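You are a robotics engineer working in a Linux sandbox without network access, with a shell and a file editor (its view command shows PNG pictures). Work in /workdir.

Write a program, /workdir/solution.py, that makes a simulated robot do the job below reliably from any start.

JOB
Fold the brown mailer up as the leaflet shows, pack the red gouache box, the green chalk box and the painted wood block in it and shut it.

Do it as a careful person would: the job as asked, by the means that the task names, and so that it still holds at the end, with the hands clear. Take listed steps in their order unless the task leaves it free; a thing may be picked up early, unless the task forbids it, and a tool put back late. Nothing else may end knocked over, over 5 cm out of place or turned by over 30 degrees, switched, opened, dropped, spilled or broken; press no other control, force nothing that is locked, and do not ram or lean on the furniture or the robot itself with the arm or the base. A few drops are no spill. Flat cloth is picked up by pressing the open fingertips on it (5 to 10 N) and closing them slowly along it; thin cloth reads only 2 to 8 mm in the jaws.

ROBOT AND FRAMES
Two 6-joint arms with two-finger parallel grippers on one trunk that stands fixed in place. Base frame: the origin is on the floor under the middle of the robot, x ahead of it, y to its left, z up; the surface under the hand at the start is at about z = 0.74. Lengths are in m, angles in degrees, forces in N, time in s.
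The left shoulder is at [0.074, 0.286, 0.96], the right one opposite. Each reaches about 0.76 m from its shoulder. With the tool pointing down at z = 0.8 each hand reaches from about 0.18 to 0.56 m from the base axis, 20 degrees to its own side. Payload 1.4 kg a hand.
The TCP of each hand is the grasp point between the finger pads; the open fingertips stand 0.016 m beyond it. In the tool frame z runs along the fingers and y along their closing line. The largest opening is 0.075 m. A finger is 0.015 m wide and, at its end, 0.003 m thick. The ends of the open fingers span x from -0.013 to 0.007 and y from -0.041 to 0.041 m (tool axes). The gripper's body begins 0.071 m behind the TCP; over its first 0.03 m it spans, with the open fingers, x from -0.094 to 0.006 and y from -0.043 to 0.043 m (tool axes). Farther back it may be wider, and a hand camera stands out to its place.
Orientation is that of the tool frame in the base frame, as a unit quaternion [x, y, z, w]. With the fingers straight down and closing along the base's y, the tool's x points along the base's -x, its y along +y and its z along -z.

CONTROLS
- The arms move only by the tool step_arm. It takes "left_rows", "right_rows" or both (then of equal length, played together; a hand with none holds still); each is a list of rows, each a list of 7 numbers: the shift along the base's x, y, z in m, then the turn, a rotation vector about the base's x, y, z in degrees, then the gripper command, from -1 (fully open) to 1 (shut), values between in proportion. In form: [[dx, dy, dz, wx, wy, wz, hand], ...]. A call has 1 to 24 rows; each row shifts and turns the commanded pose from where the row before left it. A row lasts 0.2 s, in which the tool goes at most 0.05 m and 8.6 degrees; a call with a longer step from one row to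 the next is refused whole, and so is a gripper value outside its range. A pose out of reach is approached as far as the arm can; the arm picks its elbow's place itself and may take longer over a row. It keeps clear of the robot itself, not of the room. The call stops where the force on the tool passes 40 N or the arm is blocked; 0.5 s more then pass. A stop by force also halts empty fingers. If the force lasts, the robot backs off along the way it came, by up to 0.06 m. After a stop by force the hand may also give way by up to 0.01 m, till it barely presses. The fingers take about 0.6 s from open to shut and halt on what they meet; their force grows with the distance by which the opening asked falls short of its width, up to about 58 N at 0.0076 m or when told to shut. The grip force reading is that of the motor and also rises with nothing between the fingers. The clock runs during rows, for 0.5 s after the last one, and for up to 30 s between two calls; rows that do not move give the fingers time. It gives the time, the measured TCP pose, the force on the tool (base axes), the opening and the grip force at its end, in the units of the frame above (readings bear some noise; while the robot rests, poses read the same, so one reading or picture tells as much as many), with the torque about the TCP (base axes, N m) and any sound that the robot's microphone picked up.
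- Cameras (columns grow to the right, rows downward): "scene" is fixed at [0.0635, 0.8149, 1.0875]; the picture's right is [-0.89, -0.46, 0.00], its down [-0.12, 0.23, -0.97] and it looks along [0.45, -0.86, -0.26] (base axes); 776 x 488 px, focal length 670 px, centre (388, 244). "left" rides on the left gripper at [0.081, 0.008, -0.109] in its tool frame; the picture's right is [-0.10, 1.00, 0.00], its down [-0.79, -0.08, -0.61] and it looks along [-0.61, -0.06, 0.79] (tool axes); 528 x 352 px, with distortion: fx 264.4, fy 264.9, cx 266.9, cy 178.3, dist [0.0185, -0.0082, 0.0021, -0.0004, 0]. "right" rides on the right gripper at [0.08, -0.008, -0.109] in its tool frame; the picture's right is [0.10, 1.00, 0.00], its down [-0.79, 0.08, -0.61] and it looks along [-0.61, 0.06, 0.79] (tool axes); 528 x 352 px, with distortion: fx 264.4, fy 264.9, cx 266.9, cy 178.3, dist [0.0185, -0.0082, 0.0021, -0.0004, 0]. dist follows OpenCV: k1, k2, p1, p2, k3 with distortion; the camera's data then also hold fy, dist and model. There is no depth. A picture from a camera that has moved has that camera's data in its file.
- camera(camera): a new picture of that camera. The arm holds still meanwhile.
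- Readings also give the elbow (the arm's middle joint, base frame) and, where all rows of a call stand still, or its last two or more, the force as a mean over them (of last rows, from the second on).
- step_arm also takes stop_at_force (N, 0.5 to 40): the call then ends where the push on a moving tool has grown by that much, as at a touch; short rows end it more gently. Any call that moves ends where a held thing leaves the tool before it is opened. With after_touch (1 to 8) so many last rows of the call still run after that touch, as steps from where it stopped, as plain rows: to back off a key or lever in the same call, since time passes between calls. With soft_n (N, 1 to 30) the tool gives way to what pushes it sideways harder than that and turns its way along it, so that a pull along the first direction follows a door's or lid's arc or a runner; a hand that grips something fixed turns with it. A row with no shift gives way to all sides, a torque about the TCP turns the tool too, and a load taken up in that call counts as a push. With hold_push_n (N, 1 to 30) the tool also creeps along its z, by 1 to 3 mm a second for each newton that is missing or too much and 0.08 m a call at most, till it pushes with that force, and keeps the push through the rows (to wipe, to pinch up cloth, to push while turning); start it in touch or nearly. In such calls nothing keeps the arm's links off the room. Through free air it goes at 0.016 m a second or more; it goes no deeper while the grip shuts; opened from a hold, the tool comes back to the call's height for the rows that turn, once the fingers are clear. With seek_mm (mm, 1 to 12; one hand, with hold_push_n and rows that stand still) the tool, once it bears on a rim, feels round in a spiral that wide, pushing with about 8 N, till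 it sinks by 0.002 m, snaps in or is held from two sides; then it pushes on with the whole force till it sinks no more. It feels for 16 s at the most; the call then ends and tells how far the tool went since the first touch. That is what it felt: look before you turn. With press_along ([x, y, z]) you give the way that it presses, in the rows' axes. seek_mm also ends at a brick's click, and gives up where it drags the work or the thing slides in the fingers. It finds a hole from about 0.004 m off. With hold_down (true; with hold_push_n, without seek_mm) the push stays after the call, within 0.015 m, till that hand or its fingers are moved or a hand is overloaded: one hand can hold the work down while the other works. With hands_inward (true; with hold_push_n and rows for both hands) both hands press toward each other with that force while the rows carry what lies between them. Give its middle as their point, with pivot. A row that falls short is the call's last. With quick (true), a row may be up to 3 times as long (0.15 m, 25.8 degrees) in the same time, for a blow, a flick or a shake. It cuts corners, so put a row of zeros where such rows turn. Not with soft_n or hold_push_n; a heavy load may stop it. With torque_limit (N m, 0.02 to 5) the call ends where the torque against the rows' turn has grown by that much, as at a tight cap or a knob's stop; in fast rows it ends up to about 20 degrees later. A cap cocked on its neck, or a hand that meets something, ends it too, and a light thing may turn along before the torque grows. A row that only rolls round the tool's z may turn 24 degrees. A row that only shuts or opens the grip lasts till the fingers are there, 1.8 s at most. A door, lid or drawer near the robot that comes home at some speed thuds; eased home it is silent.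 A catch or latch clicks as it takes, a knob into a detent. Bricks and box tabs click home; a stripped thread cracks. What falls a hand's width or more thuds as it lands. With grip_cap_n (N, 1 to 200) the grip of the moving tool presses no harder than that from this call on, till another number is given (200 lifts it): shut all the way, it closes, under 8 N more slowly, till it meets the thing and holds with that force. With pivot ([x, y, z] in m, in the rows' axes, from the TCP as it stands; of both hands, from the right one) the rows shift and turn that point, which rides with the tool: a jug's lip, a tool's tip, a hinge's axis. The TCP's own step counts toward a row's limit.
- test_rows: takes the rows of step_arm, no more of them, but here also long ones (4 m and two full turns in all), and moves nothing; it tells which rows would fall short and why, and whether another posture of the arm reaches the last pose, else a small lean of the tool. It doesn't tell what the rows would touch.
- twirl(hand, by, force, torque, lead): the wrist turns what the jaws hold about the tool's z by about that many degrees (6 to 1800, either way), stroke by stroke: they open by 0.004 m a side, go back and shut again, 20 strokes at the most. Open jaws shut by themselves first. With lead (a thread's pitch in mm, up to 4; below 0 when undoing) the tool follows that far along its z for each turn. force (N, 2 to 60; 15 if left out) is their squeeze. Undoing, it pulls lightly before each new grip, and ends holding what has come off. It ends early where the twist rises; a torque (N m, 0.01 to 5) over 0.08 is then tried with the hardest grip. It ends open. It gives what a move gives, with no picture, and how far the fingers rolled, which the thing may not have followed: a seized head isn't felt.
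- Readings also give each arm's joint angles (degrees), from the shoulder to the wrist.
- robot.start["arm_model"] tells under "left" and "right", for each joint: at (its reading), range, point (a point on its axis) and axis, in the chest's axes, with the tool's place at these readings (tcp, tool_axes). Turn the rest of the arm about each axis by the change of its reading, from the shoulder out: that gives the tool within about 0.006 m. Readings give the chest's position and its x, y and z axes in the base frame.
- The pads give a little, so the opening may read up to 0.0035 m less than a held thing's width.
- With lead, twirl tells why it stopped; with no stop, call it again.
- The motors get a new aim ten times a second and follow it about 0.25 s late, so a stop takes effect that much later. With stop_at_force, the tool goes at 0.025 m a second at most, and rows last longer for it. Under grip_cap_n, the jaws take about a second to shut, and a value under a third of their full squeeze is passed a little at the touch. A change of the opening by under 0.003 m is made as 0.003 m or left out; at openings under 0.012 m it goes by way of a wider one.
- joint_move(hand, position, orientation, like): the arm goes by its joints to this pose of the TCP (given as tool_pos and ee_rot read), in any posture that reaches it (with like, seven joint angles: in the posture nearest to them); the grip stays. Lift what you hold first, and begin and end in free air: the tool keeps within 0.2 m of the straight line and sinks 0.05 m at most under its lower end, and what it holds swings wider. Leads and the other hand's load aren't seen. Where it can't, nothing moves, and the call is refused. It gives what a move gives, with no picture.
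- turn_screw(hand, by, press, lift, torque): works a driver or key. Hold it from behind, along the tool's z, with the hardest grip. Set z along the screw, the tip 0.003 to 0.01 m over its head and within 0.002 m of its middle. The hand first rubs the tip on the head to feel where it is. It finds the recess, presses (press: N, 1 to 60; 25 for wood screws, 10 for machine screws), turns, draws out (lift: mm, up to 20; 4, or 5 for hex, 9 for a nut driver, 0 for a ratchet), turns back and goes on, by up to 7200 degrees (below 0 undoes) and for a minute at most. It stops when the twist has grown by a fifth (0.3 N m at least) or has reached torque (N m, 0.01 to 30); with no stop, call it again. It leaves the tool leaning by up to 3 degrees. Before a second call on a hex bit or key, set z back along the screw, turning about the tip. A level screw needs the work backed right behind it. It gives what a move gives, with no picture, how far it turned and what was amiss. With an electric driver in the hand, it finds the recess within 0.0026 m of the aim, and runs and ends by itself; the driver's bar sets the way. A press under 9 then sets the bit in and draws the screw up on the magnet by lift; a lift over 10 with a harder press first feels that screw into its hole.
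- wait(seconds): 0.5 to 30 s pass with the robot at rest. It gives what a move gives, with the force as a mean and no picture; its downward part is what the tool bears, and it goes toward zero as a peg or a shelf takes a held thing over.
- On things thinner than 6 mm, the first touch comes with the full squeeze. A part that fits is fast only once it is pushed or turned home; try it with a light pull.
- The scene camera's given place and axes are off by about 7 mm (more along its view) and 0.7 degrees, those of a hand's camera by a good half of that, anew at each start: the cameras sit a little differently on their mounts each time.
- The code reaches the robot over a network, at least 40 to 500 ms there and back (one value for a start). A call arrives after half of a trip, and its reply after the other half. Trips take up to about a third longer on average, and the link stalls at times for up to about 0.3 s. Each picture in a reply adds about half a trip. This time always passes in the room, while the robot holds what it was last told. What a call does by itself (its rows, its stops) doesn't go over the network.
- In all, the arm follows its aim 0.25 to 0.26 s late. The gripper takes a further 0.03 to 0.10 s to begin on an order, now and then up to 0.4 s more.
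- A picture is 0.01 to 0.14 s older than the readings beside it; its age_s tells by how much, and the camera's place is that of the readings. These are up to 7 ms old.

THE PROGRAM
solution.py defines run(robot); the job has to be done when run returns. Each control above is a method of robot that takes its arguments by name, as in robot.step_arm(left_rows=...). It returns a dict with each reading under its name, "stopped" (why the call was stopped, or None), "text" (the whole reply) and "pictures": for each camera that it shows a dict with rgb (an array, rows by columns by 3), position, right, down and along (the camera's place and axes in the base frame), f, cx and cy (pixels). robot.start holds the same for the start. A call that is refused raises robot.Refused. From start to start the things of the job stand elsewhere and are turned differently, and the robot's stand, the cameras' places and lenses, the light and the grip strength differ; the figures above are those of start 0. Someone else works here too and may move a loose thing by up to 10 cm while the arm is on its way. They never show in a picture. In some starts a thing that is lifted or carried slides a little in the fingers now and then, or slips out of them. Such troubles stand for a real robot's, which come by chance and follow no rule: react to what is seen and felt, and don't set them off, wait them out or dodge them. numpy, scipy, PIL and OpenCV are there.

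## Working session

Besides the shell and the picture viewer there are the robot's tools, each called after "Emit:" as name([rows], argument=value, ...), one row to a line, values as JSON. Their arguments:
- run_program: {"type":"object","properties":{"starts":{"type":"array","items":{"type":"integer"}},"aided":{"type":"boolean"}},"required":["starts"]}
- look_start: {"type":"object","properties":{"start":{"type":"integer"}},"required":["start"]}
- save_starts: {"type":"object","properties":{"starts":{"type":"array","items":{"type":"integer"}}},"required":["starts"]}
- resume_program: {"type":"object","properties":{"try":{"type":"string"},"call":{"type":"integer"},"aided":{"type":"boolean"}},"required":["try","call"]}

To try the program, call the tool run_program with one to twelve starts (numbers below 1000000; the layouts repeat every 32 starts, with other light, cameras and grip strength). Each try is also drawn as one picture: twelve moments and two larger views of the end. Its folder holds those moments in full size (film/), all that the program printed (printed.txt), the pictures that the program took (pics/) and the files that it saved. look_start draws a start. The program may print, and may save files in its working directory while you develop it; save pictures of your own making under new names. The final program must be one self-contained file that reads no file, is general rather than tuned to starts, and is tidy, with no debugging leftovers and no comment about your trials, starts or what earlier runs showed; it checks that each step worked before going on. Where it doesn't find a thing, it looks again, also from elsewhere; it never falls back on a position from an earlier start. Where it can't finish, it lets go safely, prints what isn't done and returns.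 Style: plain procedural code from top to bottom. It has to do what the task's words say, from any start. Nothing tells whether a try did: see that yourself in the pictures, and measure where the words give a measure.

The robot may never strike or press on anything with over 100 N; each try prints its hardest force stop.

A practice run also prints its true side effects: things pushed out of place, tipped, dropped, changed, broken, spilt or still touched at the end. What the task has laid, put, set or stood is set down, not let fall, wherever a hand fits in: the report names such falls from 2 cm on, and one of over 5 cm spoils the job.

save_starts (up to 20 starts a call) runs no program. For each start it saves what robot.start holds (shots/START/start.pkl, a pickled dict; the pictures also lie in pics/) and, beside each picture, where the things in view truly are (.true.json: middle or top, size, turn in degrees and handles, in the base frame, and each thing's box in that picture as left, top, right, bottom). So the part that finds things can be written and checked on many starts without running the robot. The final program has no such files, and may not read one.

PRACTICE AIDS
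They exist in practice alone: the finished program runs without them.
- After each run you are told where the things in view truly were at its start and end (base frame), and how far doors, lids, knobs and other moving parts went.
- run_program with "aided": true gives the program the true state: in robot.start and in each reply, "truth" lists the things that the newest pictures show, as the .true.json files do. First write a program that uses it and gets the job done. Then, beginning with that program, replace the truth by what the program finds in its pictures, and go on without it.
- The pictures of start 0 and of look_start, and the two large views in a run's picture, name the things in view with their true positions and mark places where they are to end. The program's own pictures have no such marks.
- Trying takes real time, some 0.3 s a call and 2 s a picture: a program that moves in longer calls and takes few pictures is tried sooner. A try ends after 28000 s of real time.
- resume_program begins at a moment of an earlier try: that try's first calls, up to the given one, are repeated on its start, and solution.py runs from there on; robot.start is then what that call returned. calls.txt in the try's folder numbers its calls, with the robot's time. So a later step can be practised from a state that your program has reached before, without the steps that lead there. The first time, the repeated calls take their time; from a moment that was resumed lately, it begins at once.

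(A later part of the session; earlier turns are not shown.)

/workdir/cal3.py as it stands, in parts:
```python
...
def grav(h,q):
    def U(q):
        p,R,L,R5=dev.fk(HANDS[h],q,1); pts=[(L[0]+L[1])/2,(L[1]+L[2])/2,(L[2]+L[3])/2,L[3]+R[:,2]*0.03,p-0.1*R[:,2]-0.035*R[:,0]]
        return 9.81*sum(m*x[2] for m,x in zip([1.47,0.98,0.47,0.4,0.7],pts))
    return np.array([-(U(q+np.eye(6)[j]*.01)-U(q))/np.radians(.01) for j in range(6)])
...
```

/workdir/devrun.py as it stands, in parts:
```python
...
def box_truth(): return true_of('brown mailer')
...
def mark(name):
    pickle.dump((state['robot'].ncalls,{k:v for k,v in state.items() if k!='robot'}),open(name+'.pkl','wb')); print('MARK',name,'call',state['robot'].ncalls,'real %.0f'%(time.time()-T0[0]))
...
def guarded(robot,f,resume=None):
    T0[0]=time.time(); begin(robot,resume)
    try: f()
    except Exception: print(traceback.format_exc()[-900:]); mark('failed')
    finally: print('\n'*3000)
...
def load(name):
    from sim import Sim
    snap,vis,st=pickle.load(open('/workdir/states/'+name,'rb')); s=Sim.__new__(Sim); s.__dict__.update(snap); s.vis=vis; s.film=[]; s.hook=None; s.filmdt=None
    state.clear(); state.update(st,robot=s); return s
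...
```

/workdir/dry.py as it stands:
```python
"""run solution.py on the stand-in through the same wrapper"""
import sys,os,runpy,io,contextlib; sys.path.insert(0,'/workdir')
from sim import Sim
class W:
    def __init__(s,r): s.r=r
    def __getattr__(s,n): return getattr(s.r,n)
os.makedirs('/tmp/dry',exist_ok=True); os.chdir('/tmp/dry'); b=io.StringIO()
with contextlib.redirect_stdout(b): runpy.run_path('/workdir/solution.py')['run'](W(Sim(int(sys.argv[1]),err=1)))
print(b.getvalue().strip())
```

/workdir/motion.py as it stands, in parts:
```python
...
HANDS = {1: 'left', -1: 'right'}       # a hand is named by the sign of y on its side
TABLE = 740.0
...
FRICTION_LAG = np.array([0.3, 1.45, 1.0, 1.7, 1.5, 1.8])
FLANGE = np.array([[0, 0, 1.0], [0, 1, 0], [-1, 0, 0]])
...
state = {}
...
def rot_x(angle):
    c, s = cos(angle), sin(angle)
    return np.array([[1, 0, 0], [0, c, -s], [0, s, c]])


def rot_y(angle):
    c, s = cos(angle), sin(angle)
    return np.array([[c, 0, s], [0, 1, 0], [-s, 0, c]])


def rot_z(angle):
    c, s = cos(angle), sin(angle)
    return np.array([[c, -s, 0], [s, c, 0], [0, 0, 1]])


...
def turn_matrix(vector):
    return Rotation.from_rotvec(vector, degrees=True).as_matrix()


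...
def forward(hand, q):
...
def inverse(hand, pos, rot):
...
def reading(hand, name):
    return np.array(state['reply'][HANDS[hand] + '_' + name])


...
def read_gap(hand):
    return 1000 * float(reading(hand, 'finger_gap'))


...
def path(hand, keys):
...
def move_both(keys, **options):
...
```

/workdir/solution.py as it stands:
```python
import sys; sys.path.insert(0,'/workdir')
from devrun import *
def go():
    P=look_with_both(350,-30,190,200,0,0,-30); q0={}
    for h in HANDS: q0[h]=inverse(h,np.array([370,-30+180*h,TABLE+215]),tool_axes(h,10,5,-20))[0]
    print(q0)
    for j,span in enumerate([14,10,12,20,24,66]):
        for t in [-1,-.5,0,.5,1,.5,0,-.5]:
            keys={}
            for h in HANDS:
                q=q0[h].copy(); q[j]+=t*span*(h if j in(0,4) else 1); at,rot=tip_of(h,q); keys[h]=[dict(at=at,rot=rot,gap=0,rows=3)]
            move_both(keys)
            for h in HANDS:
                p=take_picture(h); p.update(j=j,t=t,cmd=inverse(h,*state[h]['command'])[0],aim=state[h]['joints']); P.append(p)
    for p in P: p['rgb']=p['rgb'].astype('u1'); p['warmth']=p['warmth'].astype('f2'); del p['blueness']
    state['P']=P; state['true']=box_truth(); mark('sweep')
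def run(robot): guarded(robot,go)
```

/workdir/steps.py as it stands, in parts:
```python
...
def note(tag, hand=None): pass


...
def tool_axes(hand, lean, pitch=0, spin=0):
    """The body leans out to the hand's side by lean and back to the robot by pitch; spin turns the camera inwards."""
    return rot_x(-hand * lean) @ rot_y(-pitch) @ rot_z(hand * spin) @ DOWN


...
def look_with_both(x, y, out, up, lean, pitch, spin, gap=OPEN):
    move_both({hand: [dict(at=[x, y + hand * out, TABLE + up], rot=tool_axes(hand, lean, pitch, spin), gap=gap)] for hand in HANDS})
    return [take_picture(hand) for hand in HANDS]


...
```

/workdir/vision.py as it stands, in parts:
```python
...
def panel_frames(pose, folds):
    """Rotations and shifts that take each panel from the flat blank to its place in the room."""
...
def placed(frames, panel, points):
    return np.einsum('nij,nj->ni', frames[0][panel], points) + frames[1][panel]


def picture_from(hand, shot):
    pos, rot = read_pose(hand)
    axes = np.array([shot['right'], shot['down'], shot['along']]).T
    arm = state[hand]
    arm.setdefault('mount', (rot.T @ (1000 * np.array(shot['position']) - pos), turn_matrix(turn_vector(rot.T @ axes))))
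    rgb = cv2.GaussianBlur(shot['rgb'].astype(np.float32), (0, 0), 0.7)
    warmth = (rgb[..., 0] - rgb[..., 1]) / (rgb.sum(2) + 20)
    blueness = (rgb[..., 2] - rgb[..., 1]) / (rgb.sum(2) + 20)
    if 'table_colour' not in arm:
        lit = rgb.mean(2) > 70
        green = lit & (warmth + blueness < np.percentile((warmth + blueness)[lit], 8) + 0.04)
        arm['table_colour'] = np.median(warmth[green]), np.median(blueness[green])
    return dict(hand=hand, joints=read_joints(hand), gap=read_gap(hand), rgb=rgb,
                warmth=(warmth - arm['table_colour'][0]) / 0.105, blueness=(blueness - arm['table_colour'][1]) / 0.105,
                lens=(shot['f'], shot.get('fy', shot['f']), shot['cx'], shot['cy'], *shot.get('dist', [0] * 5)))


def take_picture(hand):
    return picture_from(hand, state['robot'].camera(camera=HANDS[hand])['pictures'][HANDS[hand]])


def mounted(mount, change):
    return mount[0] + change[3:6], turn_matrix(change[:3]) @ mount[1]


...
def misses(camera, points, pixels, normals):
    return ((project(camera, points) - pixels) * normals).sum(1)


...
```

View /workdir/v/p.png

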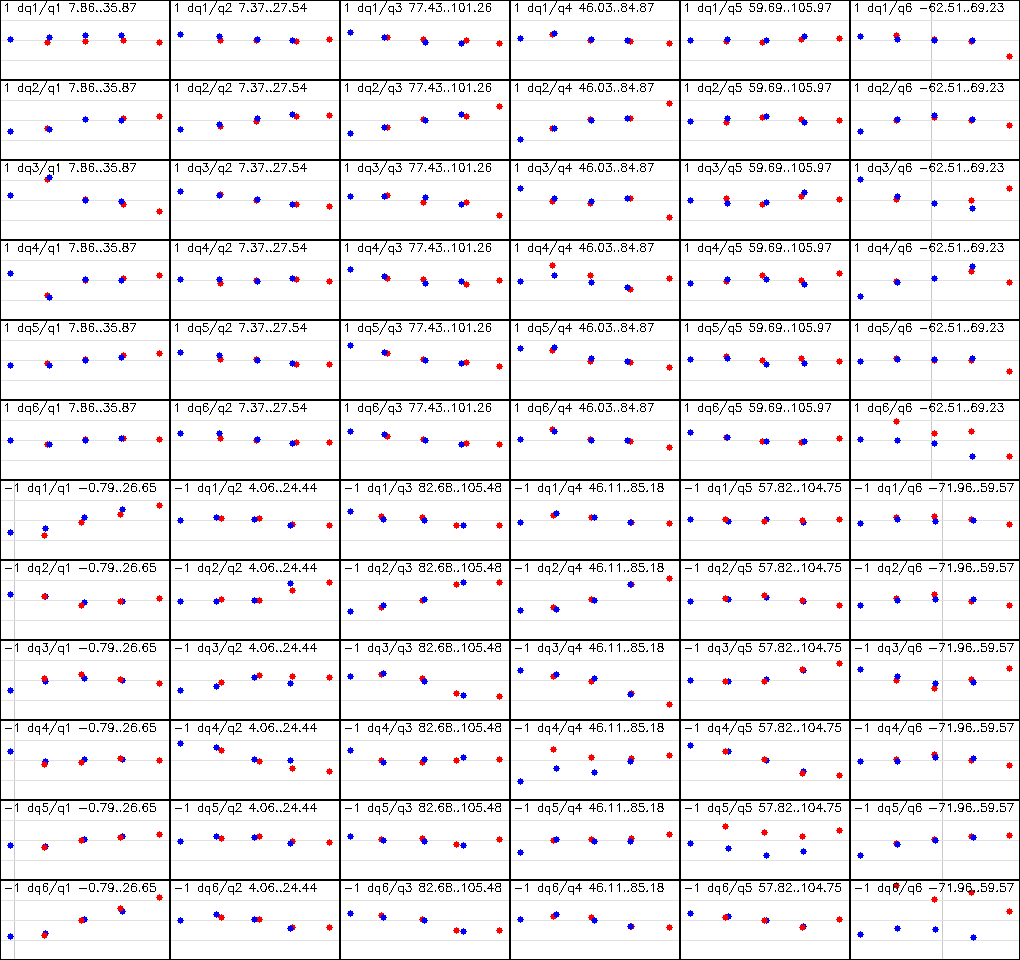

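```bash
cd /workdir && cat > cal7.py <<'E'
from vision import *
import pickle,sys
from cal3 import grav
np.set_printoptions(precision=2,suppress=True,linewidth=220)
true,OUT=pickle.load(open('runs/018_start15/dq.pkl','rb'))
G={'off':(6,5),'mount':(6,[.3,.3,.3,1,1,1]),'hys':(6,1),'base':(3,20),'tilt':(2,2),'len':(5,10),'sag':(6,[.01,.3,.3,2,2,2]),'scale':(6,2),'axis':(8,1),'blank':(3,[.5,.5,.4])}
def fk2(h,q,t):
    L=t['len']; a=t['axis']; rot=turn_matrix([*t['tilt'],0])@rot_z(-h*q[0]); pos=np.array([60,300*h,960.])+t['base']+rot@[20+L[0],L[4],0]
    rot=rot@rot_x(a[0])@rot_y(q[1]); pos=pos+rot@[0,0,264+L[1]]; rot=rot@rot_x(a[1])@rot_z(a[2])@rot_y(q[2]-90); pos=pos+rot@[245+L[2],0,60]; rot=rot@rot_x(a[3])@rot_z(a[4])@rot_y(q[3]); pos=pos+rot@[74+L[3],0,0]
    rot=rot@rot_x(a[5])@rot_z(h*(q[4]-90))@rot_y(a[6])@rot_x(-h*q[5]); return pos+rot@[166.3,0,-44],rot@FLANGE
def solve(h,use):
    Q,m=OUT[h]
    for p in Q:
        if 'g' not in p: p['g']=grav(h,p['joints']); p['hd']=np.tanh((p['cmd']-p['joints'])/FRICTION_LAG*1.5); p['sub']=[o[::6] for o in p['obs']]
    g0=np.mean([p['g'] for p in Q],0); q0=np.mean([p['joints'] for p in Q],0); sg=np.concatenate([np.ones(G[k][0])*G[k][1] for k in use])
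    def un(x):
        t={k:np.zeros(G[k][0]) for k in G}; i=0
        for k in use: t[k]=x[i:i+G[k][0]]; i+=G[k][0]
        return t
    def res(x):
        t=un(x); mm=mounted(m,t['mount']); fr=panel_frames(true+t['blank'],{}); o=[x/sg]
        for p in Q:
            pos,R=fk2(h,p['joints']+t['off']+t['hys']*p['hd']+t['sag']*(p['g']-g0)+t['scale']*(p['joints']-q0)/30,t); pn,X,T,N=p['sub']
            o.append(misses((pos+R@mm[0],R@mm[1],p['lens']),placed(fr,pn,X),T,N))
        return np.concatenate(o)
    x=np.zeros(len(sg)); x[:6]=np.median([p['dq'] for p in Q],0); r=least_squares(res,x,loss='soft_l1',ftol=1e-4,x_scale=sg); t=un(r.x)
    print(h,'%.2f'%abs(r.fun[len(sg):]).mean(),' '.join('%s%s'%(k,t[k]) for k in use if k not in('mount',)))
if __name__=='__main__':
  for h in HANDS:
    b=['off','mount','blank','hys']
    for ex in [[],['base'],['tilt'],['len'],['sag'],['scale'],['base','tilt'],['base','sag'],['base','tilt','sag','len','axis','scale']]: solve(h,b+ex)
E
python3 cal7.py | sed 's/  */ /g'
```

```text
g [ 0. 8. 4.77 -0. 0.06 -0. ] sd [0. 1.37 0.25 0.25 0.09 0.01] q sd [16.96 10.22 16.55 14.36 8.64 27.16]
1 0.71 off[ 0.81 0.18 0.28 -0.45 3.51 -2.89] blank[-0.99 4.95 -0.16] hys[-0.24 -0.15 -0.03 0.08 -0.02 0.17]
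1 0.68 off[ 0.61 -0.95 0.04 0.71 3.54 -2.95] blank[-0. 0. -0.01] hys[-0.23 -0.14 -0.02 0.08 -0.01 0.15] base[ 2.15 -7.44 -8.47]
1 0.71 off[ 1.33 2.66 -0.88 -0.25 3.52 -2.96] blank[-0.25 0.43 -0.75] hys[-0.23 -0.16 -0.03 0.08 -0.03 0.16] tilt[-0.58 -1.43]
1 0.66 off[ 0.59 0.11 -0.82 0.34 3.4 -2.89] blank[-1.57 8.22 -0.04] hys[-0.23 -0.16 -0.02 0.08 -0.03 0.15] len[ -1.36 -10.31 -0.87 -5.89 2.09]
1 0.67 off[ 0.65 -0.98 0.91 -0.33 3.48 -2.93] blank[-1.12 5.71 -0.12] hys[-0.24 -0.16 -0.02 0.09 -0.03 0.16] sag[-0. 0.07 -0.19 0.87 0.49 -1.65]
1 0.67 off[ 1.21 0.03 0.01 -0.48 3.42 -2.81] blank[ 0.08 0.01 -0.6 ] hys[-0.22 -0.15 -0.02 0.08 -0.03 0.19] scale[-0.57 -0.37 -0.45 -0.38 -0.09 -0.08]
1 0.65 off[ 0.71 2.49 -1.96 1.24 3.84 -2.82] blank[ 0. 0. -0.02] hys[-0.23 -0.15 -0.03 0.08 -0.01 0.15] base[ -4.03 -4.52 -11.27] tilt[-1.19 -1.76]
1 0.65 off[ 0.52 -2.25 1.15 0.69 3.5 -2.98] blank[-0. 0.01 -0. ] hys[-0.23 -0.16 -0.02 0.09 -0.02 0.15] base[ 5.21 -9.09 -9.56] sag[ 0. 0.16 -0.34 0.64 -0.16 -0.54]
1 0.62 off[ 0.47 1.31 0.63 -0.33 3.7 -2.82] blank[ 0. 0. -0.01] hys[-0.23 -0.15 -0.02 0.09 -0.03 0.18] base[-0.14 -7.6 -1.62] tilt[-0.93 -1.32] sag[ 0. -0.55 0.42 1.06 -0.51 0.56] len[ 5.65 -10.24 -4.73 -11.67 1.52] axis[ 0.05 -0.28 -0.19 0.25 0.15 0.19 -0.57 -0. ] scale[ 0.1 3.15 0.67 1.04 -0.31 -0.07]
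-1 0.75 off[-1.32 -0.84 0.83 -3.5 -1.1 5.38] blank[16.54 0.81 -1.37] hys[-0.05 -0. -0.05 0.18 0.38 0.62]
-1 0.74 off[ 0.04 -0.32 -0.44 -2.85 -1.16 5.4 ] blank[ 0.01 0.01 -0. ] hys[-0.06 -0. -0.05 0.18 0.38 0.63] base[-13.78 -10.39 -2.85]
-1 0.75 off[-1.34 0.14 0.32 -3.43 -1.07 5.36] blank[18.69 0.87 -1.37] hys[-0.05 -0.01 -0.06 0.19 0.39 0.63] tilt[ 0.11 -0.53]
-1 0.72 off[-0.96 0.2 -1.19 -2.72 -1.09 5.35] blank[ 8.4 1. -0.97] hys[-0.02 -0.01 -0.05 0.19 0.38 0.62] len[-13.92 -7.05 2.81 -5.98 -0.79]
-1 0.72 off[-1.13 -2.61 2.33 -3.47 -1.05 5.36] blank[10.59 1. -1.14] hys[-0.02 -0.03 -0.05 0.2 0.38 0.62] sag[ 0. 0.21 -0.46 0.98 0.27 -10.52]
-1 0.74 off[-0.75 -4.24 5.4 -4.88 -1.03 5.34] blank[ 0.52 0.51 -0.79] hys[-0.05 -0.02 -0.06 0.21 0.38 0.67] scale[ 0.71 0.94 -0.36 -0.11 0.21 0.02]
-1 0.73 off[ 0.09 2.23 -1.89 -2.49 -0.92 5.42] blank[ 0.01 0.01 -0. ] hys[-0.06 -0.01 -0.06 0.18 0.38 0.66] base[-18.86 -11.5 -4.71] tilt[ 0.63 -1.42]
-1 0.71 off[-0.02 -1.71 0.33 -2.33 -1.11 5.34] blank[ 0.01 0.01 -0. ] hys[-0.05 -0.03 -0.05 0.19 0.37 0.63] base[-9.34 -8.8 -5.75] sag[ 0. 0.18 -0.57 0.87 -0.13 -8.46]
-1 0.68 off[-0.08 -1.57 4.91 -6.1 0.07 5.14] blank[ 0. 0.01 -0.01] hys[-0.05 -0.03 -0.05 0.21 0.36 0.69] base[-5.67 -9.38 -8.88] tilt[ 0.48 -0.41] sag[-0. -0.49 -0.12 0.25 2.02 -2.47] len[ 0.9 -1.68 4.77 -25.56 1.04] axis[-0.05 0.11 0.3 0.59 0.17 0.03 -0.47 -0. ] scale[ 0.36 2.61 -0.27 0.89 0.6 0.01]
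```

```bash
cd /workdir && cat > cal8.py <<'E'
from cal7 import *
np.set_printoptions(precision=1)
for h in [-1]:
    Q,m=OUT[h]; off=np.array([-1.32,-0.84,0.83,-3.5,-1.1,5.38]); bl=np.array([16.5,.8,-1.37]); Gm=rot_z(bl[2]); 
    for p in Q:
        pos,R=p['tool']; pos=Gm@(pos-[*true[:2],0])+[*(true[:2]+bl[:2]),0]; R=Gm@R; p0,R0=forward(h,p['joints']+off); dq=inverse(h,pos,R)[0]-p['joints']-off
        f=lambda v:' '.join('%4.1f'%x for x in v)
        print(p['j']+1,'%4.1f'%p['t'],'|',f([dq[0],dq[1:4].sum(),dq[4],dq[5]]),'|',f((p['cmd']-p['joints'])),'|',f(pos+16*R[:,2]-p0-16*R0[:,2]))
E
python3 cal8.py | tail -48
```

```text
1 -1.0 |  0.5 -0.6  0.4  1.0 |  0.3 -1.3  1.3 -2.0 -1.3  1.0 | -0.1  2.8  4.2
1 -0.5 |  0.6 -0.6  0.3  0.6 | -0.5 -0.4 -0.0 -1.2 -0.9  0.4 | -1.1  2.7  4.1
1  0.0 |  0.5 -0.6  0.2  0.5 | -0.6 -0.3 -0.2 -0.9 -0.8  0.2 | -1.5  2.1  4.0
1  0.5 |  0.2 -0.6 -0.0  0.0 | -0.5 -0.3 -0.3 -0.8 -0.9 -0.1 | -0.7  1.0  3.1
1  1.0 |  0.2 -0.6  0.1  0.1 | -0.9 -0.1 -0.5 -0.8 -0.9 -0.5 | -1.5  1.1  4.7
1  0.5 | -0.2 -0.6 -0.1 -0.0 |  0.4 -0.3 -0.2 -0.8 -0.8 -0.2 | -0.5 -0.7  2.6
1  0.0 |  0.2 -0.7  0.2  0.4 |  0.6 -0.4 -0.0 -0.9 -0.7  0.1 | -1.4  0.8  3.9
1 -0.5 |  0.4 -0.6  0.3  0.8 |  0.5 -0.4  0.0 -0.9 -0.6  0.5 | -0.9  1.6  4.1
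2 -1.0 |  0.6 -0.7  0.3  0.5 | -0.1 -1.4 -1.2 -0.0 -0.7 -0.2 | -2.9  2.2  4.9
2 -0.5 |  0.6 -0.6  0.3  0.6 | -0.2  0.8 -0.7 -0.4 -0.8 -0.2 | -2.6  2.4  3.9
2  0.0 |  0.5 -0.8  0.3  0.5 | -0.1  0.7 -0.4 -0.8 -0.6 -0.1 | -1.5  2.2  3.8
2  0.5 |  0.2 -0.7 -0.0  0.1 | -0.1  1.1  0.0 -1.2 -0.6 -0.2 |  0.6  1.5  2.4
2  1.0 |  0.1 -0.5 -0.1  0.1 | -0.2  1.1  0.1 -1.3 -0.6 -0.1 |  1.3  1.6  1.5
2  0.5 |  0.2 -0.3 -0.1  0.0 | -0.1 -1.4 -0.3 -0.7 -0.7 -0.2 |  0.6  1.5  2.3
2  0.0 |  0.5 -0.7  0.3  0.5 | -0.1 -1.6 -0.5 -0.5 -0.6 -0.2 | -1.6  2.2  4.1
2 -0.5 |  0.7 -0.7  0.5  0.8 | -0.1 -1.3 -0.8 -0.2 -0.7 -0.1 | -2.6  2.6  5.1
3 -1.0 |  0.8 -0.6  0.6  0.7 | -0.1  1.4 -1.8 -0.5 -0.8 -0.2 | -5.4  2.7  5.6
3 -0.5 |  0.6 -0.8  0.4  0.7 | -0.1  0.8  1.4 -0.7 -0.7 -0.1 | -3.0  2.3  4.6
3  0.0 |  0.5 -0.7  0.3  0.5 | -0.1  1.0  1.1 -0.7 -0.6 -0.1 | -1.7  2.0  3.1
3  0.5 |  0.2 -0.6 -0.1  0.0 | -0.1  0.7  1.9 -0.7 -0.6 -0.2 |  1.6  1.6  2.2
3  1.0 |  0.2 -0.6  0.0  0.1 | -0.1  0.7  1.4 -0.8 -0.5 -0.1 |  2.1  1.4  2.1
3  0.5 |  0.1 -0.5 -0.2 -0.0 | -0.1  0.7 -1.1 -0.7 -0.6 -0.2 |  1.5  1.6  2.3
3  0.0 |  0.4 -0.7  0.2  0.5 | -0.1  0.6 -1.2 -0.5 -0.7 -0.2 | -1.4  1.8  3.8
3 -0.5 |  0.4 -0.8  0.3  0.6 | -0.2  0.4 -0.9 -0.7 -0.7 -0.2 | -2.6  1.4  3.9
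4 -1.0 | -0.0 -1.7 -0.1 -0.0 | -0.0  0.6  1.5 -2.9 -0.7 -0.1 |  1.1  0.5  6.6
4 -0.5 |  0.4 -0.2  0.3  0.3 | -0.1  0.6  1.0  1.9 -0.6 -0.2 | -4.3  0.8  4.5
4  0.0 |  0.3 -0.4  0.2  0.3 | -0.1  0.5  1.1  1.8 -0.5 -0.1 | -1.6  1.0  3.3
4  0.5 |  0.1 -0.4 -0.1 -0.1 | -0.0  0.5  1.0  1.4 -0.4 -0.1 |  1.5  0.9  1.9
4  1.0 |  0.1 -0.5 -0.0 -0.1 | -0.1  0.1  1.1  1.5 -0.4 -0.1 |  3.3  1.0  2.2
4  0.5 |  0.1 -0.6 -0.2 -0.1 | -0.1  0.3  0.9 -1.8 -0.5 -0.2 |  2.5  1.3  2.0
4  0.0 |  0.3 -1.2  0.0  0.2 | -0.0  0.2  1.0 -2.2 -0.6 -0.2 |  1.2  1.8  3.2
4 -0.5 |  0.5 -1.2  0.3  0.4 |  0.0  0.2  1.1 -2.4 -0.7 -0.1 | -1.0  2.3  5.3
5 -1.0 |  0.1 -0.5  0.4 -0.0 | -0.2  0.2  1.7  1.0  2.1  1.0 | -0.9 -0.9  1.7
5 -0.5 | -0.0 -0.8 -0.6 -0.4 | -0.1  0.2  0.8 -0.6 -1.4  0.6 |  0.3  1.7  1.8
5  0.0 |  0.1 -0.7 -0.8 -0.1 | -0.1  0.2  0.8 -0.6 -1.9  0.5 |  0.1  3.4  3.2
5  0.5 |  0.0 -0.7 -0.5  0.2 | -0.1  0.2  0.8 -0.5 -1.9  0.6 | -0.5  1.6  4.1
5  1.0 |  0.1 -0.8 -0.2  0.5 | -0.1  0.4  0.6 -0.5 -1.9  0.4 | -1.1  1.3  4.6
5  0.5 |  0.1 -0.7  0.6  0.2 |  0.0  0.2  0.8 -0.8  1.9  0.6 |  0.3 -1.1  2.7
5  0.0 |  0.0 -0.6  0.3 -0.0 | -0.1  0.3  0.7 -0.9  1.7  0.6 |  1.3 -0.5  2.4
5 -0.5 |  0.1 -0.8  0.1 -0.4 |  0.1  0.3  0.6 -0.9  1.7  0.6 |  0.9 -0.1  1.4
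6 -1.0 | -0.1 -0.4 -0.8 -1.2 | -0.4  0.8 -0.5  0.9 -1.3 -2.2 | -1.7  1.4  1.6
6 -0.5 |  0.2 -0.6 -0.2  1.2 | -0.3 -0.5  0.9  0.1 -1.0  2.3 | -0.9  2.6  2.5
6  0.0 |  0.2 -0.5 -0.1  0.6 | -0.3 -1.5  1.1 -0.1 -1.0  1.7 |  0.3  2.0  3.1
6  0.5 |  0.1 -0.6  0.1  0.9 | -0.3 -1.7  1.1 -0.3 -0.9  2.4 | -0.1  0.8  2.8
6  1.0 | -0.1 -0.6  0.2 -0.0 |  0.1 -1.5  0.7 -0.1 -0.7  1.8 | -1.0 -1.7  1.4
6  0.5 |  0.1 -0.6  0.1 -1.3 | -0.0 -1.6  0.8 -0.3 -0.8 -2.4 | -0.2 -0.9  2.7
6  0.0 |  0.0 -0.6 -0.1 -0.9 | -0.1 -1.6  1.5 -0.3 -0.8 -2.4 |  0.5 -0.4  3.1
6 -0.5 |  0.1 -0.5 -0.3 -0.9 |  0.0 -1.6  1.3 -0.3 -0.8 -2.2 | -0.3  1.1  1.9
```

```bash
cd /workdir && python3 - <<'E'
import json
for s in (15,0):
    d=json.load(open(f'shots/{s}/pics/000_scene.true.json'))
    print({k:v for k,v in d.items() if k!='things'})
    for t in d['things']:
        if 'inside' in t['name'] or 'goal' in t['name'] or t['name'] in('brown mailer','red gouache box'): print(t)
E
```

```text
{'time_s': 0.0}
{'name': 'brown mailer', 'centre': [0.4, -0.052, 0.741], 'size': [0.181, 0.113, 0.003], 'yaw': -86.0, 'tilt': 0, 'foot_top_z': [0.74, 0.743], 'box': [384, 270, 480, 325]}
{'name': 'red gouache box', 'centre': [0.382, -0.353, 0.748], 'size': [0.078, 0.046, 0.017], 'yaw': -162.0, 'tilt': 0, 'foot_top_z': [0.74, 0.757], 'box': [461, 228, 505, 243]}
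{'name': 'brown mailer inside', 'top': [0.404, -0.051, 0.743], 'size': [0.137, 0.086], 'yaw': -86.0}
{'time_s': 0.0}
{'name': 'brown mailer', 'centre': [0.508, -0.066, 0.741], 'size': [0.181, 0.113, 0.003], 'yaw': 19.0, 'tilt': 0, 'foot_top_z': [0.74, 0.743], 'box': [338, 274, 461, 305]}
{'name': 'red gouache box', 'centre': [0.404, -0.341, 0.748], 'size': [0.078, 0.046, 0.017], 'yaw': 2.0, 'tilt': 0, 'foot_top_z': [0.74, 0.757], 'box': [495, 241, 543, 260]}
{'name': 'brown mailer inside', 'top': [0.507, -0.062, 0.743], 'size': [0.137, 0.086], 'yaw': 19.0}
```

```bash
cd /workdir && python3 - <<'E'
s=open('vision.py').read()
s=s.replace("gap=read_gap(hand), rgb=rgb,","heading=arm['heading'], gap=read_gap(hand), rgb=rgb,")
open('vision.py','w').write(s)
E
cat > solution.py <<'E'
import sys; sys.path.insert(0,'/workdir')
from devrun import *
def go():
    true=box_truth(); mid=true[:2]+rot_z(true[2])[:2,1]*60; x,y=np.clip(mid[0],370,420),np.clip(mid[1],-30,90); P=[]
    P+=look_with_both(340,40,190,200,0,0,-50)
    for ahead,*v in [(-30,120,130,35,0,0,40),(20,150,130,10,-5,-70,0),(-40,110,110,15,15,-25,20),(10,110,110,45,-10,20,60),(-10,150,90,15,-5,-40,0),
        (-50,100,170,10,0,10,75),(30,170,70,5,20,-80,0),(-30,110,60,40,5,-10,0),(20,130,170,20,10,-45,75),(-20,190,60,0,0,-20,30)]:
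        P+=look_with_both(x+ahead,y,*v)
    for ahead,out,lean,pitch,spin in [(10,100,40,0,0),(20,190,15,0,0),(-10,110,20,0,0),(0,230,15,0,0),(40,110,5,25,0),(-30,120,35,0,60),(30,110,45,0,60),(0,150,0,15,-60)]:
        k=lambda h,up,**kw:dict(at=[x+ahead,y+h*out,TABLE+up],rot=tool_axes(h,lean,pitch,spin),gap=0,**kw)
        move_both({h:[k(h,60),k(h,25),k(h,16,rows=2),k(h,-2,step=3),k(h,-2,push=[0,0,-2],rows=2)] for h in HANDS})
        for h in HANDS: p=take_picture(h); p.update(touch=reading(h,'contact_force'),cmd=inverse(h,*state[h]['command'])[0]); P.append(p)
        move_both({h:[k(h,10,push=[0,0,0]),k(h,60)] for h in HANDS})
    for p in P: p['rgb']=p['rgb'].astype('u1'); p['warmth']=p['warmth'].astype('f2'); p['blueness']=p['blueness'].astype('f2')
    state['P']=P; state['true']=true; mark('cal')
def run(robot): guarded(robot,go)
E
python3 dry.py 15; python3 dry.py 24;  python3 dry.py 30
```

```text
MARK cal call 66 real 42
MARK cal call 66 real 45
MARK cal call 66 real 48
```

Emit:
run_program(starts=[15,24,30], aided=true)

```text
start 15: the program ran to its end; ended at 84 s after 66 calls; force stops 0; side effects: none; picture: runs/019_start15/film.png
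truly, at the start (base frame, m): brown mailer middle [0.4, -0.052, 0.741], turned -86.0 degrees; red gouache box middle [0.382, -0.353, 0.748], turned -162.0 degrees; brown mailer inside top [0.404, -0.051, 0.743], turned -86.0 degrees; green chalk box middle [0.55, -0.374, 0.748], turned -155.0 degrees; painted wood block middle [0.47, 0.342, 0.748], turned 14.0 degrees; brown mailer left front ear middle [0.303, 0.055, 0.741], turned to -0.0 degrees (shut 90.0, open 0.0); brown mailer left outer wall middle [0.391, 0.074, 0.741], turned to -0.0 degrees (shut 90.0, open 0.0); brown mailer left wall top middle [0.389, 0.111, 0.741], turned to 0.0 degrees (shut 90.0, open 0.0); brown mailer left inner wall middle [0.386, 0.149, 0.741], turned to 0.0 degrees (shut 90.0, open 0.0); brown mailer front wall middle [0.309, -0.058, 0.741], turned to 0.0 degrees (shut 90.0, open 0.0); brown mailer left back ear middle [0.482, 0.067, 0.741], turned to 0.0 degrees (shut 90.0, open 0.0); brown mailer right front ear middle [0.318, -0.17, 0.741], turned to -0.0 degrees (shut 90.0, open 0.0); brown mailer back wall middle [0.491, -0.045, 0.741], turned to -0.0 degrees (shut 90.0, open 0.0); brown mailer right outer wall middle [0.408, -0.177, 0.741], turned to -0.0 degrees (shut 90.0, open 0.0); brown mailer left lid wing middle [0.573, 0.065, 0.741], turned to 0.0 degrees (shut 90.0, open 0.0); brown mailer right wall top middle [0.411, -0.215, 0.741], turned to 0.0 degrees (shut 90.0, open 0.0)
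truly, at the end (base frame, m): brown mailer middle [0.399, -0.056, 0.742], turned -85.0 degrees; red gouache box middle [0.382, -0.353, 0.748], turned -162.0 degrees; brown mailer inside top [0.403, -0.056, 0.743], turned -85.0 degrees; painted wood block middle [0.47, 0.342, 0.748], turned 14.0 degrees; brown mailer right outer wall middle [0.41, -0.181, 0.741], turned to -0.0 degrees (shut 90.0, open 0.0); brown mailer left wall top middle [0.386, 0.107, 0.742], turned to -0.0 degrees (shut 90.0, open 0.0); brown mailer right wall top middle [0.413, -0.219, 0.742], turned to 0.0 degrees (shut 90.0, open 0.0); brown mailer left inner wall middle [0.383, 0.144, 0.742], turned to 0.0 degrees (shut 90.0, open 0.0); brown mailer left outer wall middle [0.389, 0.069, 0.742], turned to 0.0 degrees (shut 90.0, open 0.0); brown mailer left back ear middle [0.479, 0.064, 0.742], turned to 0.0 degrees (shut 90.0, open 0.0); brown mailer right inner wall middle [0.416, -0.256, 0.742], turned to 0.0 degrees (shut 90.0, open 0.0); brown mailer right back ear middle [0.498, -0.161, 0.742], turned to 0.0 degrees (shut 90.0, open 0.0); brown mailer right front ear middle [0.319, -0.176, 0.742], turned to 0.0 degrees (shut 90.0, open 0.0); brown mailer left front ear middle [0.301, 0.049, 0.742], turned to 0.0 degrees (shut 90.0, open 0.0); brown mailer back wall middle [0.49, -0.048, 0.741], turned to -0.0 degrees (shut 90.0, open 0.0); brown mailer front wall middle [0.309, -0.064, 0.742], turned to 0.0 degrees (shut 90.0, open 0.0)
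truly, parts that move: brown mailer left front ear turns from 90 (shut) to 0 (open) degrees: -0 at the start, -0 to -0 on the way, 0 at the end; brown mailer left outer wall turns from 90 (shut) to 0 (open) degrees: -0 at the start, -0 to -0 on the way, 0 at the end; brown mailer left wall top turns from 90 (shut) to 0 (open) degrees: 0 at the start, 0 to 0.1 on the way, -0 at the end; brown mailer left inner wall turns from 90 (shut) to 0 (open) degrees: 0 at the start, 0 to 0 on the way, 0 at the end; brown mailer front wall turns from 90 (shut) to 0 (open) degrees: 0 at the start, 0 to 0 on the way, 0 at the end; brown mailer left back ear turns from 90 (shut) to 0 (open) degrees: 0 at the start, 0 to 0 on the way, 0 at the end; brown mailer right front ear turns from 90 (shut) to 0 (open) degrees: -0 at the start, -0 to -0 on the way, 0 at the end; brown mailer back wall turns from 90 (shut) to 0 (open) degrees: -0 at the start, -0 to 0.1 on the way, -0 at the end

start 24: the program ran to its end; ended at 98 s after 66 calls; force stops 0; side effects: none; picture: runs/019_start24/film.png
truly, at the start (base frame, m): brown mailer middle [0.423, 0.075, 0.741], turned -122.0 degrees; red gouache box middle [0.396, -0.319, 0.748], turned 3.0 degrees; brown mailer inside top [0.426, 0.073, 0.743], turned -122.0 degrees; green chalk box middle [0.546, -0.266, 0.748], turned 116.0 degrees; painted wood block middle [0.459, 0.414, 0.748], turned 106.0 degrees; brown mailer right inner wall middle [0.317, -0.096, 0.741], turned to 0.0 degrees (shut 90.0, open 0.0); brown mailer right wall top middle [0.337, -0.064, 0.741], turned to 0.0 degrees (shut 90.0, open 0.0); brown mailer right outer wall middle [0.357, -0.032, 0.741], turned to -0.0 degrees (shut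 90.0, open 0.0); brown mailer right back ear middle [0.44, -0.068, 0.741], turned to 0.0 degrees (shut 90.0, open 0.0); brown mailer right front ear middle [0.287, 0.026, 0.741], turned to -0.0 degrees (shut 90.0, open 0.0); brown mailer front wall middle [0.346, 0.123, 0.741], turned to 0.0 degrees (shut 90.0, open 0.0); brown mailer right lid wing middle [0.521, -0.11, 0.741], turned to 0.0 degrees (shut 90.0, open 0.0); brown mailer left front ear middle [0.406, 0.218, 0.741], turned to -0.0 degrees (shut 90.0, open 0.0); brown mailer back wall middle [0.5, 0.027, 0.741], turned to -0.0 degrees (shut 90.0, open 0.0); brown mailer left outer wall middle [0.489, 0.181, 0.741], turned to -0.0 degrees (shut 90.0, open 0.0); brown mailer left wall top middle [0.509, 0.214, 0.741], turned to 0.0 degrees (shut 90.0, open 0.0)
truly, at the end (base frame, m): brown mailer middle [0.426, 0.072, 0.742], turned -121.0 degrees; red gouache box middle [0.396, -0.319, 0.748], turned 3.0 degrees; brown mailer inside top [0.43, 0.07, 0.743], turned -121.0 degrees; painted wood block middle [0.459, 0.414, 0.748], turned 106.0 degrees; brown mailer left front ear middle [0.409, 0.215, 0.741], turned to -0.0 degrees (shut 90.0, open 0.0); brown mailer right back ear middle [0.444, -0.07, 0.742], turned to 0.0 degrees (shut 90.0, open 0.0); brown mailer left outer wall middle [0.492, 0.179, 0.742], turned to 0.0 degrees (shut 90.0, open 0.0); brown mailer right wall top middle [0.341, -0.067, 0.742], turned to 0.1 degrees (shut 90.0, open 0.0); brown mailer right outer wall middle [0.361, -0.035, 0.742], turned to 0.0 degrees (shut 90.0, open 0.0); brown mailer right inner wall middle [0.322, -0.099, 0.742], turned to -0.0 degrees (shut 90.0, open 0.0); brown mailer left wall top middle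 [0.512, 0.212, 0.742], turned to -0.1 degrees (shut 90.0, open 0.0); brown mailer front wall middle [0.349, 0.12, 0.742], turned to 0.0 degrees (shut 90.0, open 0.0); brown mailer right lid wing middle [0.525, -0.111, 0.742], turned to 0.0 degrees (shut 90.0, open 0.0); brown mailer left inner wall middle [0.531, 0.244, 0.742], turned to 0.1 degrees (shut 90.0, open 0.0); brown mailer back wall middle [0.504, 0.025, 0.742], turned to -0.0 degrees (shut 90.0, open 0.0); brown mailer left back ear middle [0.561, 0.122, 0.742], turned to 0.0 degrees (shut 90.0, open 0.0)
truly, parts that move: brown mailer right inner wall turns from 90 (shut) to 0 (open) degrees: 0 at the start, 0 to 0 on the way, -0 at the end; brown mailer right wall top turns from 90 (shut) to 0 (open) degrees: 0 at the start, 0 to 0.1 on the way, 0.1 at the end; brown mailer right outer wall turns from 90 (shut) to 0 (open) degrees: -0 at the start, -0 to -0 on the way, 0 at the end; brown mailer right back ear turns from 90 (shut) to 0 (open) degrees: 0 at the start, 0 to 0 on the way, 0 at the end; brown mailer right front ear turns from 90 (shut) to 0 (open) degrees: -0 at the start, -0 to -0 on the way, 0 at the end; brown mailer front wall turns from 90 (shut) to 0 (open) degrees: 0 at the start, 0 to 0 on the way, 0 at the end; brown mailer right lid wing turns from 90 (shut) to 0 (open) degrees: 0 at the start, 0 to 0 on the way, 0 at the end; brown mailer left front ear turns from 90 (shut) to 0 (open) degrees: -0 at the start, -0 to -0 on the way, -0 at the end

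start 30: the program ran to its end; ended at 84 s after 66 calls; force stops 0; side effects: none; picture: runs/019_start30/film.png
truly, at the start (base frame, m): brown mailer middle [0.436, 0.027, 0.741], turned -12.0 degrees; red gouache box middle [0.374, -0.356, 0.748], turned -4.0 degrees; brown mailer inside top [0.436, 0.031, 0.743], turned -12.0 degrees; green chalk box middle [0.491, -0.345, 0.748], turned 1.0 degrees; painted wood block middle [0.386, 0.364, 0.748], turned 132.0 degrees; brown mailer left back ear middle [0.345, 0.139, 0.741], turned to 0.0 degrees (shut 90.0, open 0.0); brown mailer left outer wall middle [0.313, 0.054, 0.741], turned to -0.0 degrees (shut 90.0, open 0.0); brown mailer left wall top middle [0.276, 0.062, 0.741], turned to -0.0 degrees (shut 90.0, open 0.0); brown mailer left inner wall middle [0.24, 0.07, 0.741], turned to -0.0 degrees (shut 90.0, open 0.0); brown mailer left lid wing middle [0.371, 0.225, 0.741], turned to 0.0 degrees (shut 90.0, open 0.0); brown mailer back wall middle [0.455, 0.116, 0.741], turned to -0.0 degrees (shut 90.0, open 0.0); brown mailer left front ear middle [0.306, -0.037, 0.741], turned to -0.0 degrees (shut 90.0, open 0.0); brown mailer lid middle [0.474, 0.203, 0.741], turned to -0.0 degrees (shut 90.0, open 0.0); brown mailer front wall middle [0.416, -0.062, 0.741], turned to 0.0 degrees (shut 90.0, open 0.0); brown mailer tuck flap middle [0.492, 0.287, 0.741], turned to -0.0 degrees (shut 90.0, open 0.0); brown mailer right back ear middle [0.565, 0.091, 0.741], turned to 0.0 degrees (shut 90.0, open 0.0)
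truly, at the end (base frame, m): brown mailer middle [0.437, 0.024, 0.742], turned -12.0 degrees; red gouache box middle [0.374, -0.356, 0.748], turned -4.0 degrees; brown mailer inside top [0.438, 0.028, 0.743], turned -12.0 degrees; green chalk box middle [0.491, -0.345, 0.748], turned 1.0 degrees; painted wood block middle [0.386, 0.364, 0.748], turned 132.0 degrees; brown mailer front wall middle [0.418, -0.065, 0.741], turned to -0.0 degrees (shut 90.0, open 0.0); brown mailer left lid wing middle [0.373, 0.222, 0.742], turned to 0.0 degrees (shut 90.0, open 0.0); brown mailer lid middle [0.476, 0.2, 0.741], turned to -0.0 degrees (shut 90.0, open 0.0); brown mailer tuck flap middle [0.494, 0.284, 0.742], turned to 0.0 degrees (shut 90.0, open 0.0); brown mailer left front ear middle [0.308, -0.04, 0.742], turned to 0.0 degrees (shut 90.0, open 0.0); brown mailer right front ear middle [0.528, -0.087, 0.742], turned to 0.0 degrees (shut 90.0, open 0.0); brown mailer left back ear middle [0.346, 0.135, 0.742], turned to 0.0 degrees (shut 90.0, open 0.0); brown mailer back wall middle [0.457, 0.113, 0.742], turned to 0.0 degrees (shut 90.0, open 0.0); brown mailer left outer wall middle [0.315, 0.051, 0.742], turned to 0.0 degrees (shut 90.0, open 0.0); brown mailer right outer wall middle [0.56, -0.003, 0.742], turned to 0.0 degrees (shut 90.0, open 0.0); brown mailer right lid wing middle [0.578, 0.178, 0.742], turned to 0.0 degrees (shut 90.0, open 0.0)
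truly, parts that move: brown mailer left back ear turns from 90 (shut) to 0 (open) degrees: 0 at the start, 0 to 0 on the way, 0 at the end; brown mailer left outer wall turns from 90 (shut) to 0 (open) degrees: -0 at the start, -0 to -0 on the way, 0 at the end; brown mailer left wall top turns from 90 (shut) to 0 (open) degrees: -0 at the start, -0 to -0 on the way, -0 at the end; brown mailer left inner wall turns from 90 (shut) to 0 (open) degrees: -0 at the start, -0 to -0 on the way, -0 at the end; brown mailer left lid wing turns from 90 (shut) to 0 (open) degrees: 0 at the start, 0 to 0 on the way, 0 at the end; brown mailer back wall turns from 90 (shut) to 0 (open) degrees: -0 at the start, -0 to -0 on the way, 0 at the end; brown mailer left front ear turns from 90 (shut) to 0 (open) degrees: -0 at the start, -0 to -0 on the way, 0 at the end; brown mailer lid turns from 90 (shut) to 0 (open) degrees: -0 at the start, -0 to -0 on the way, -0 at the end
```

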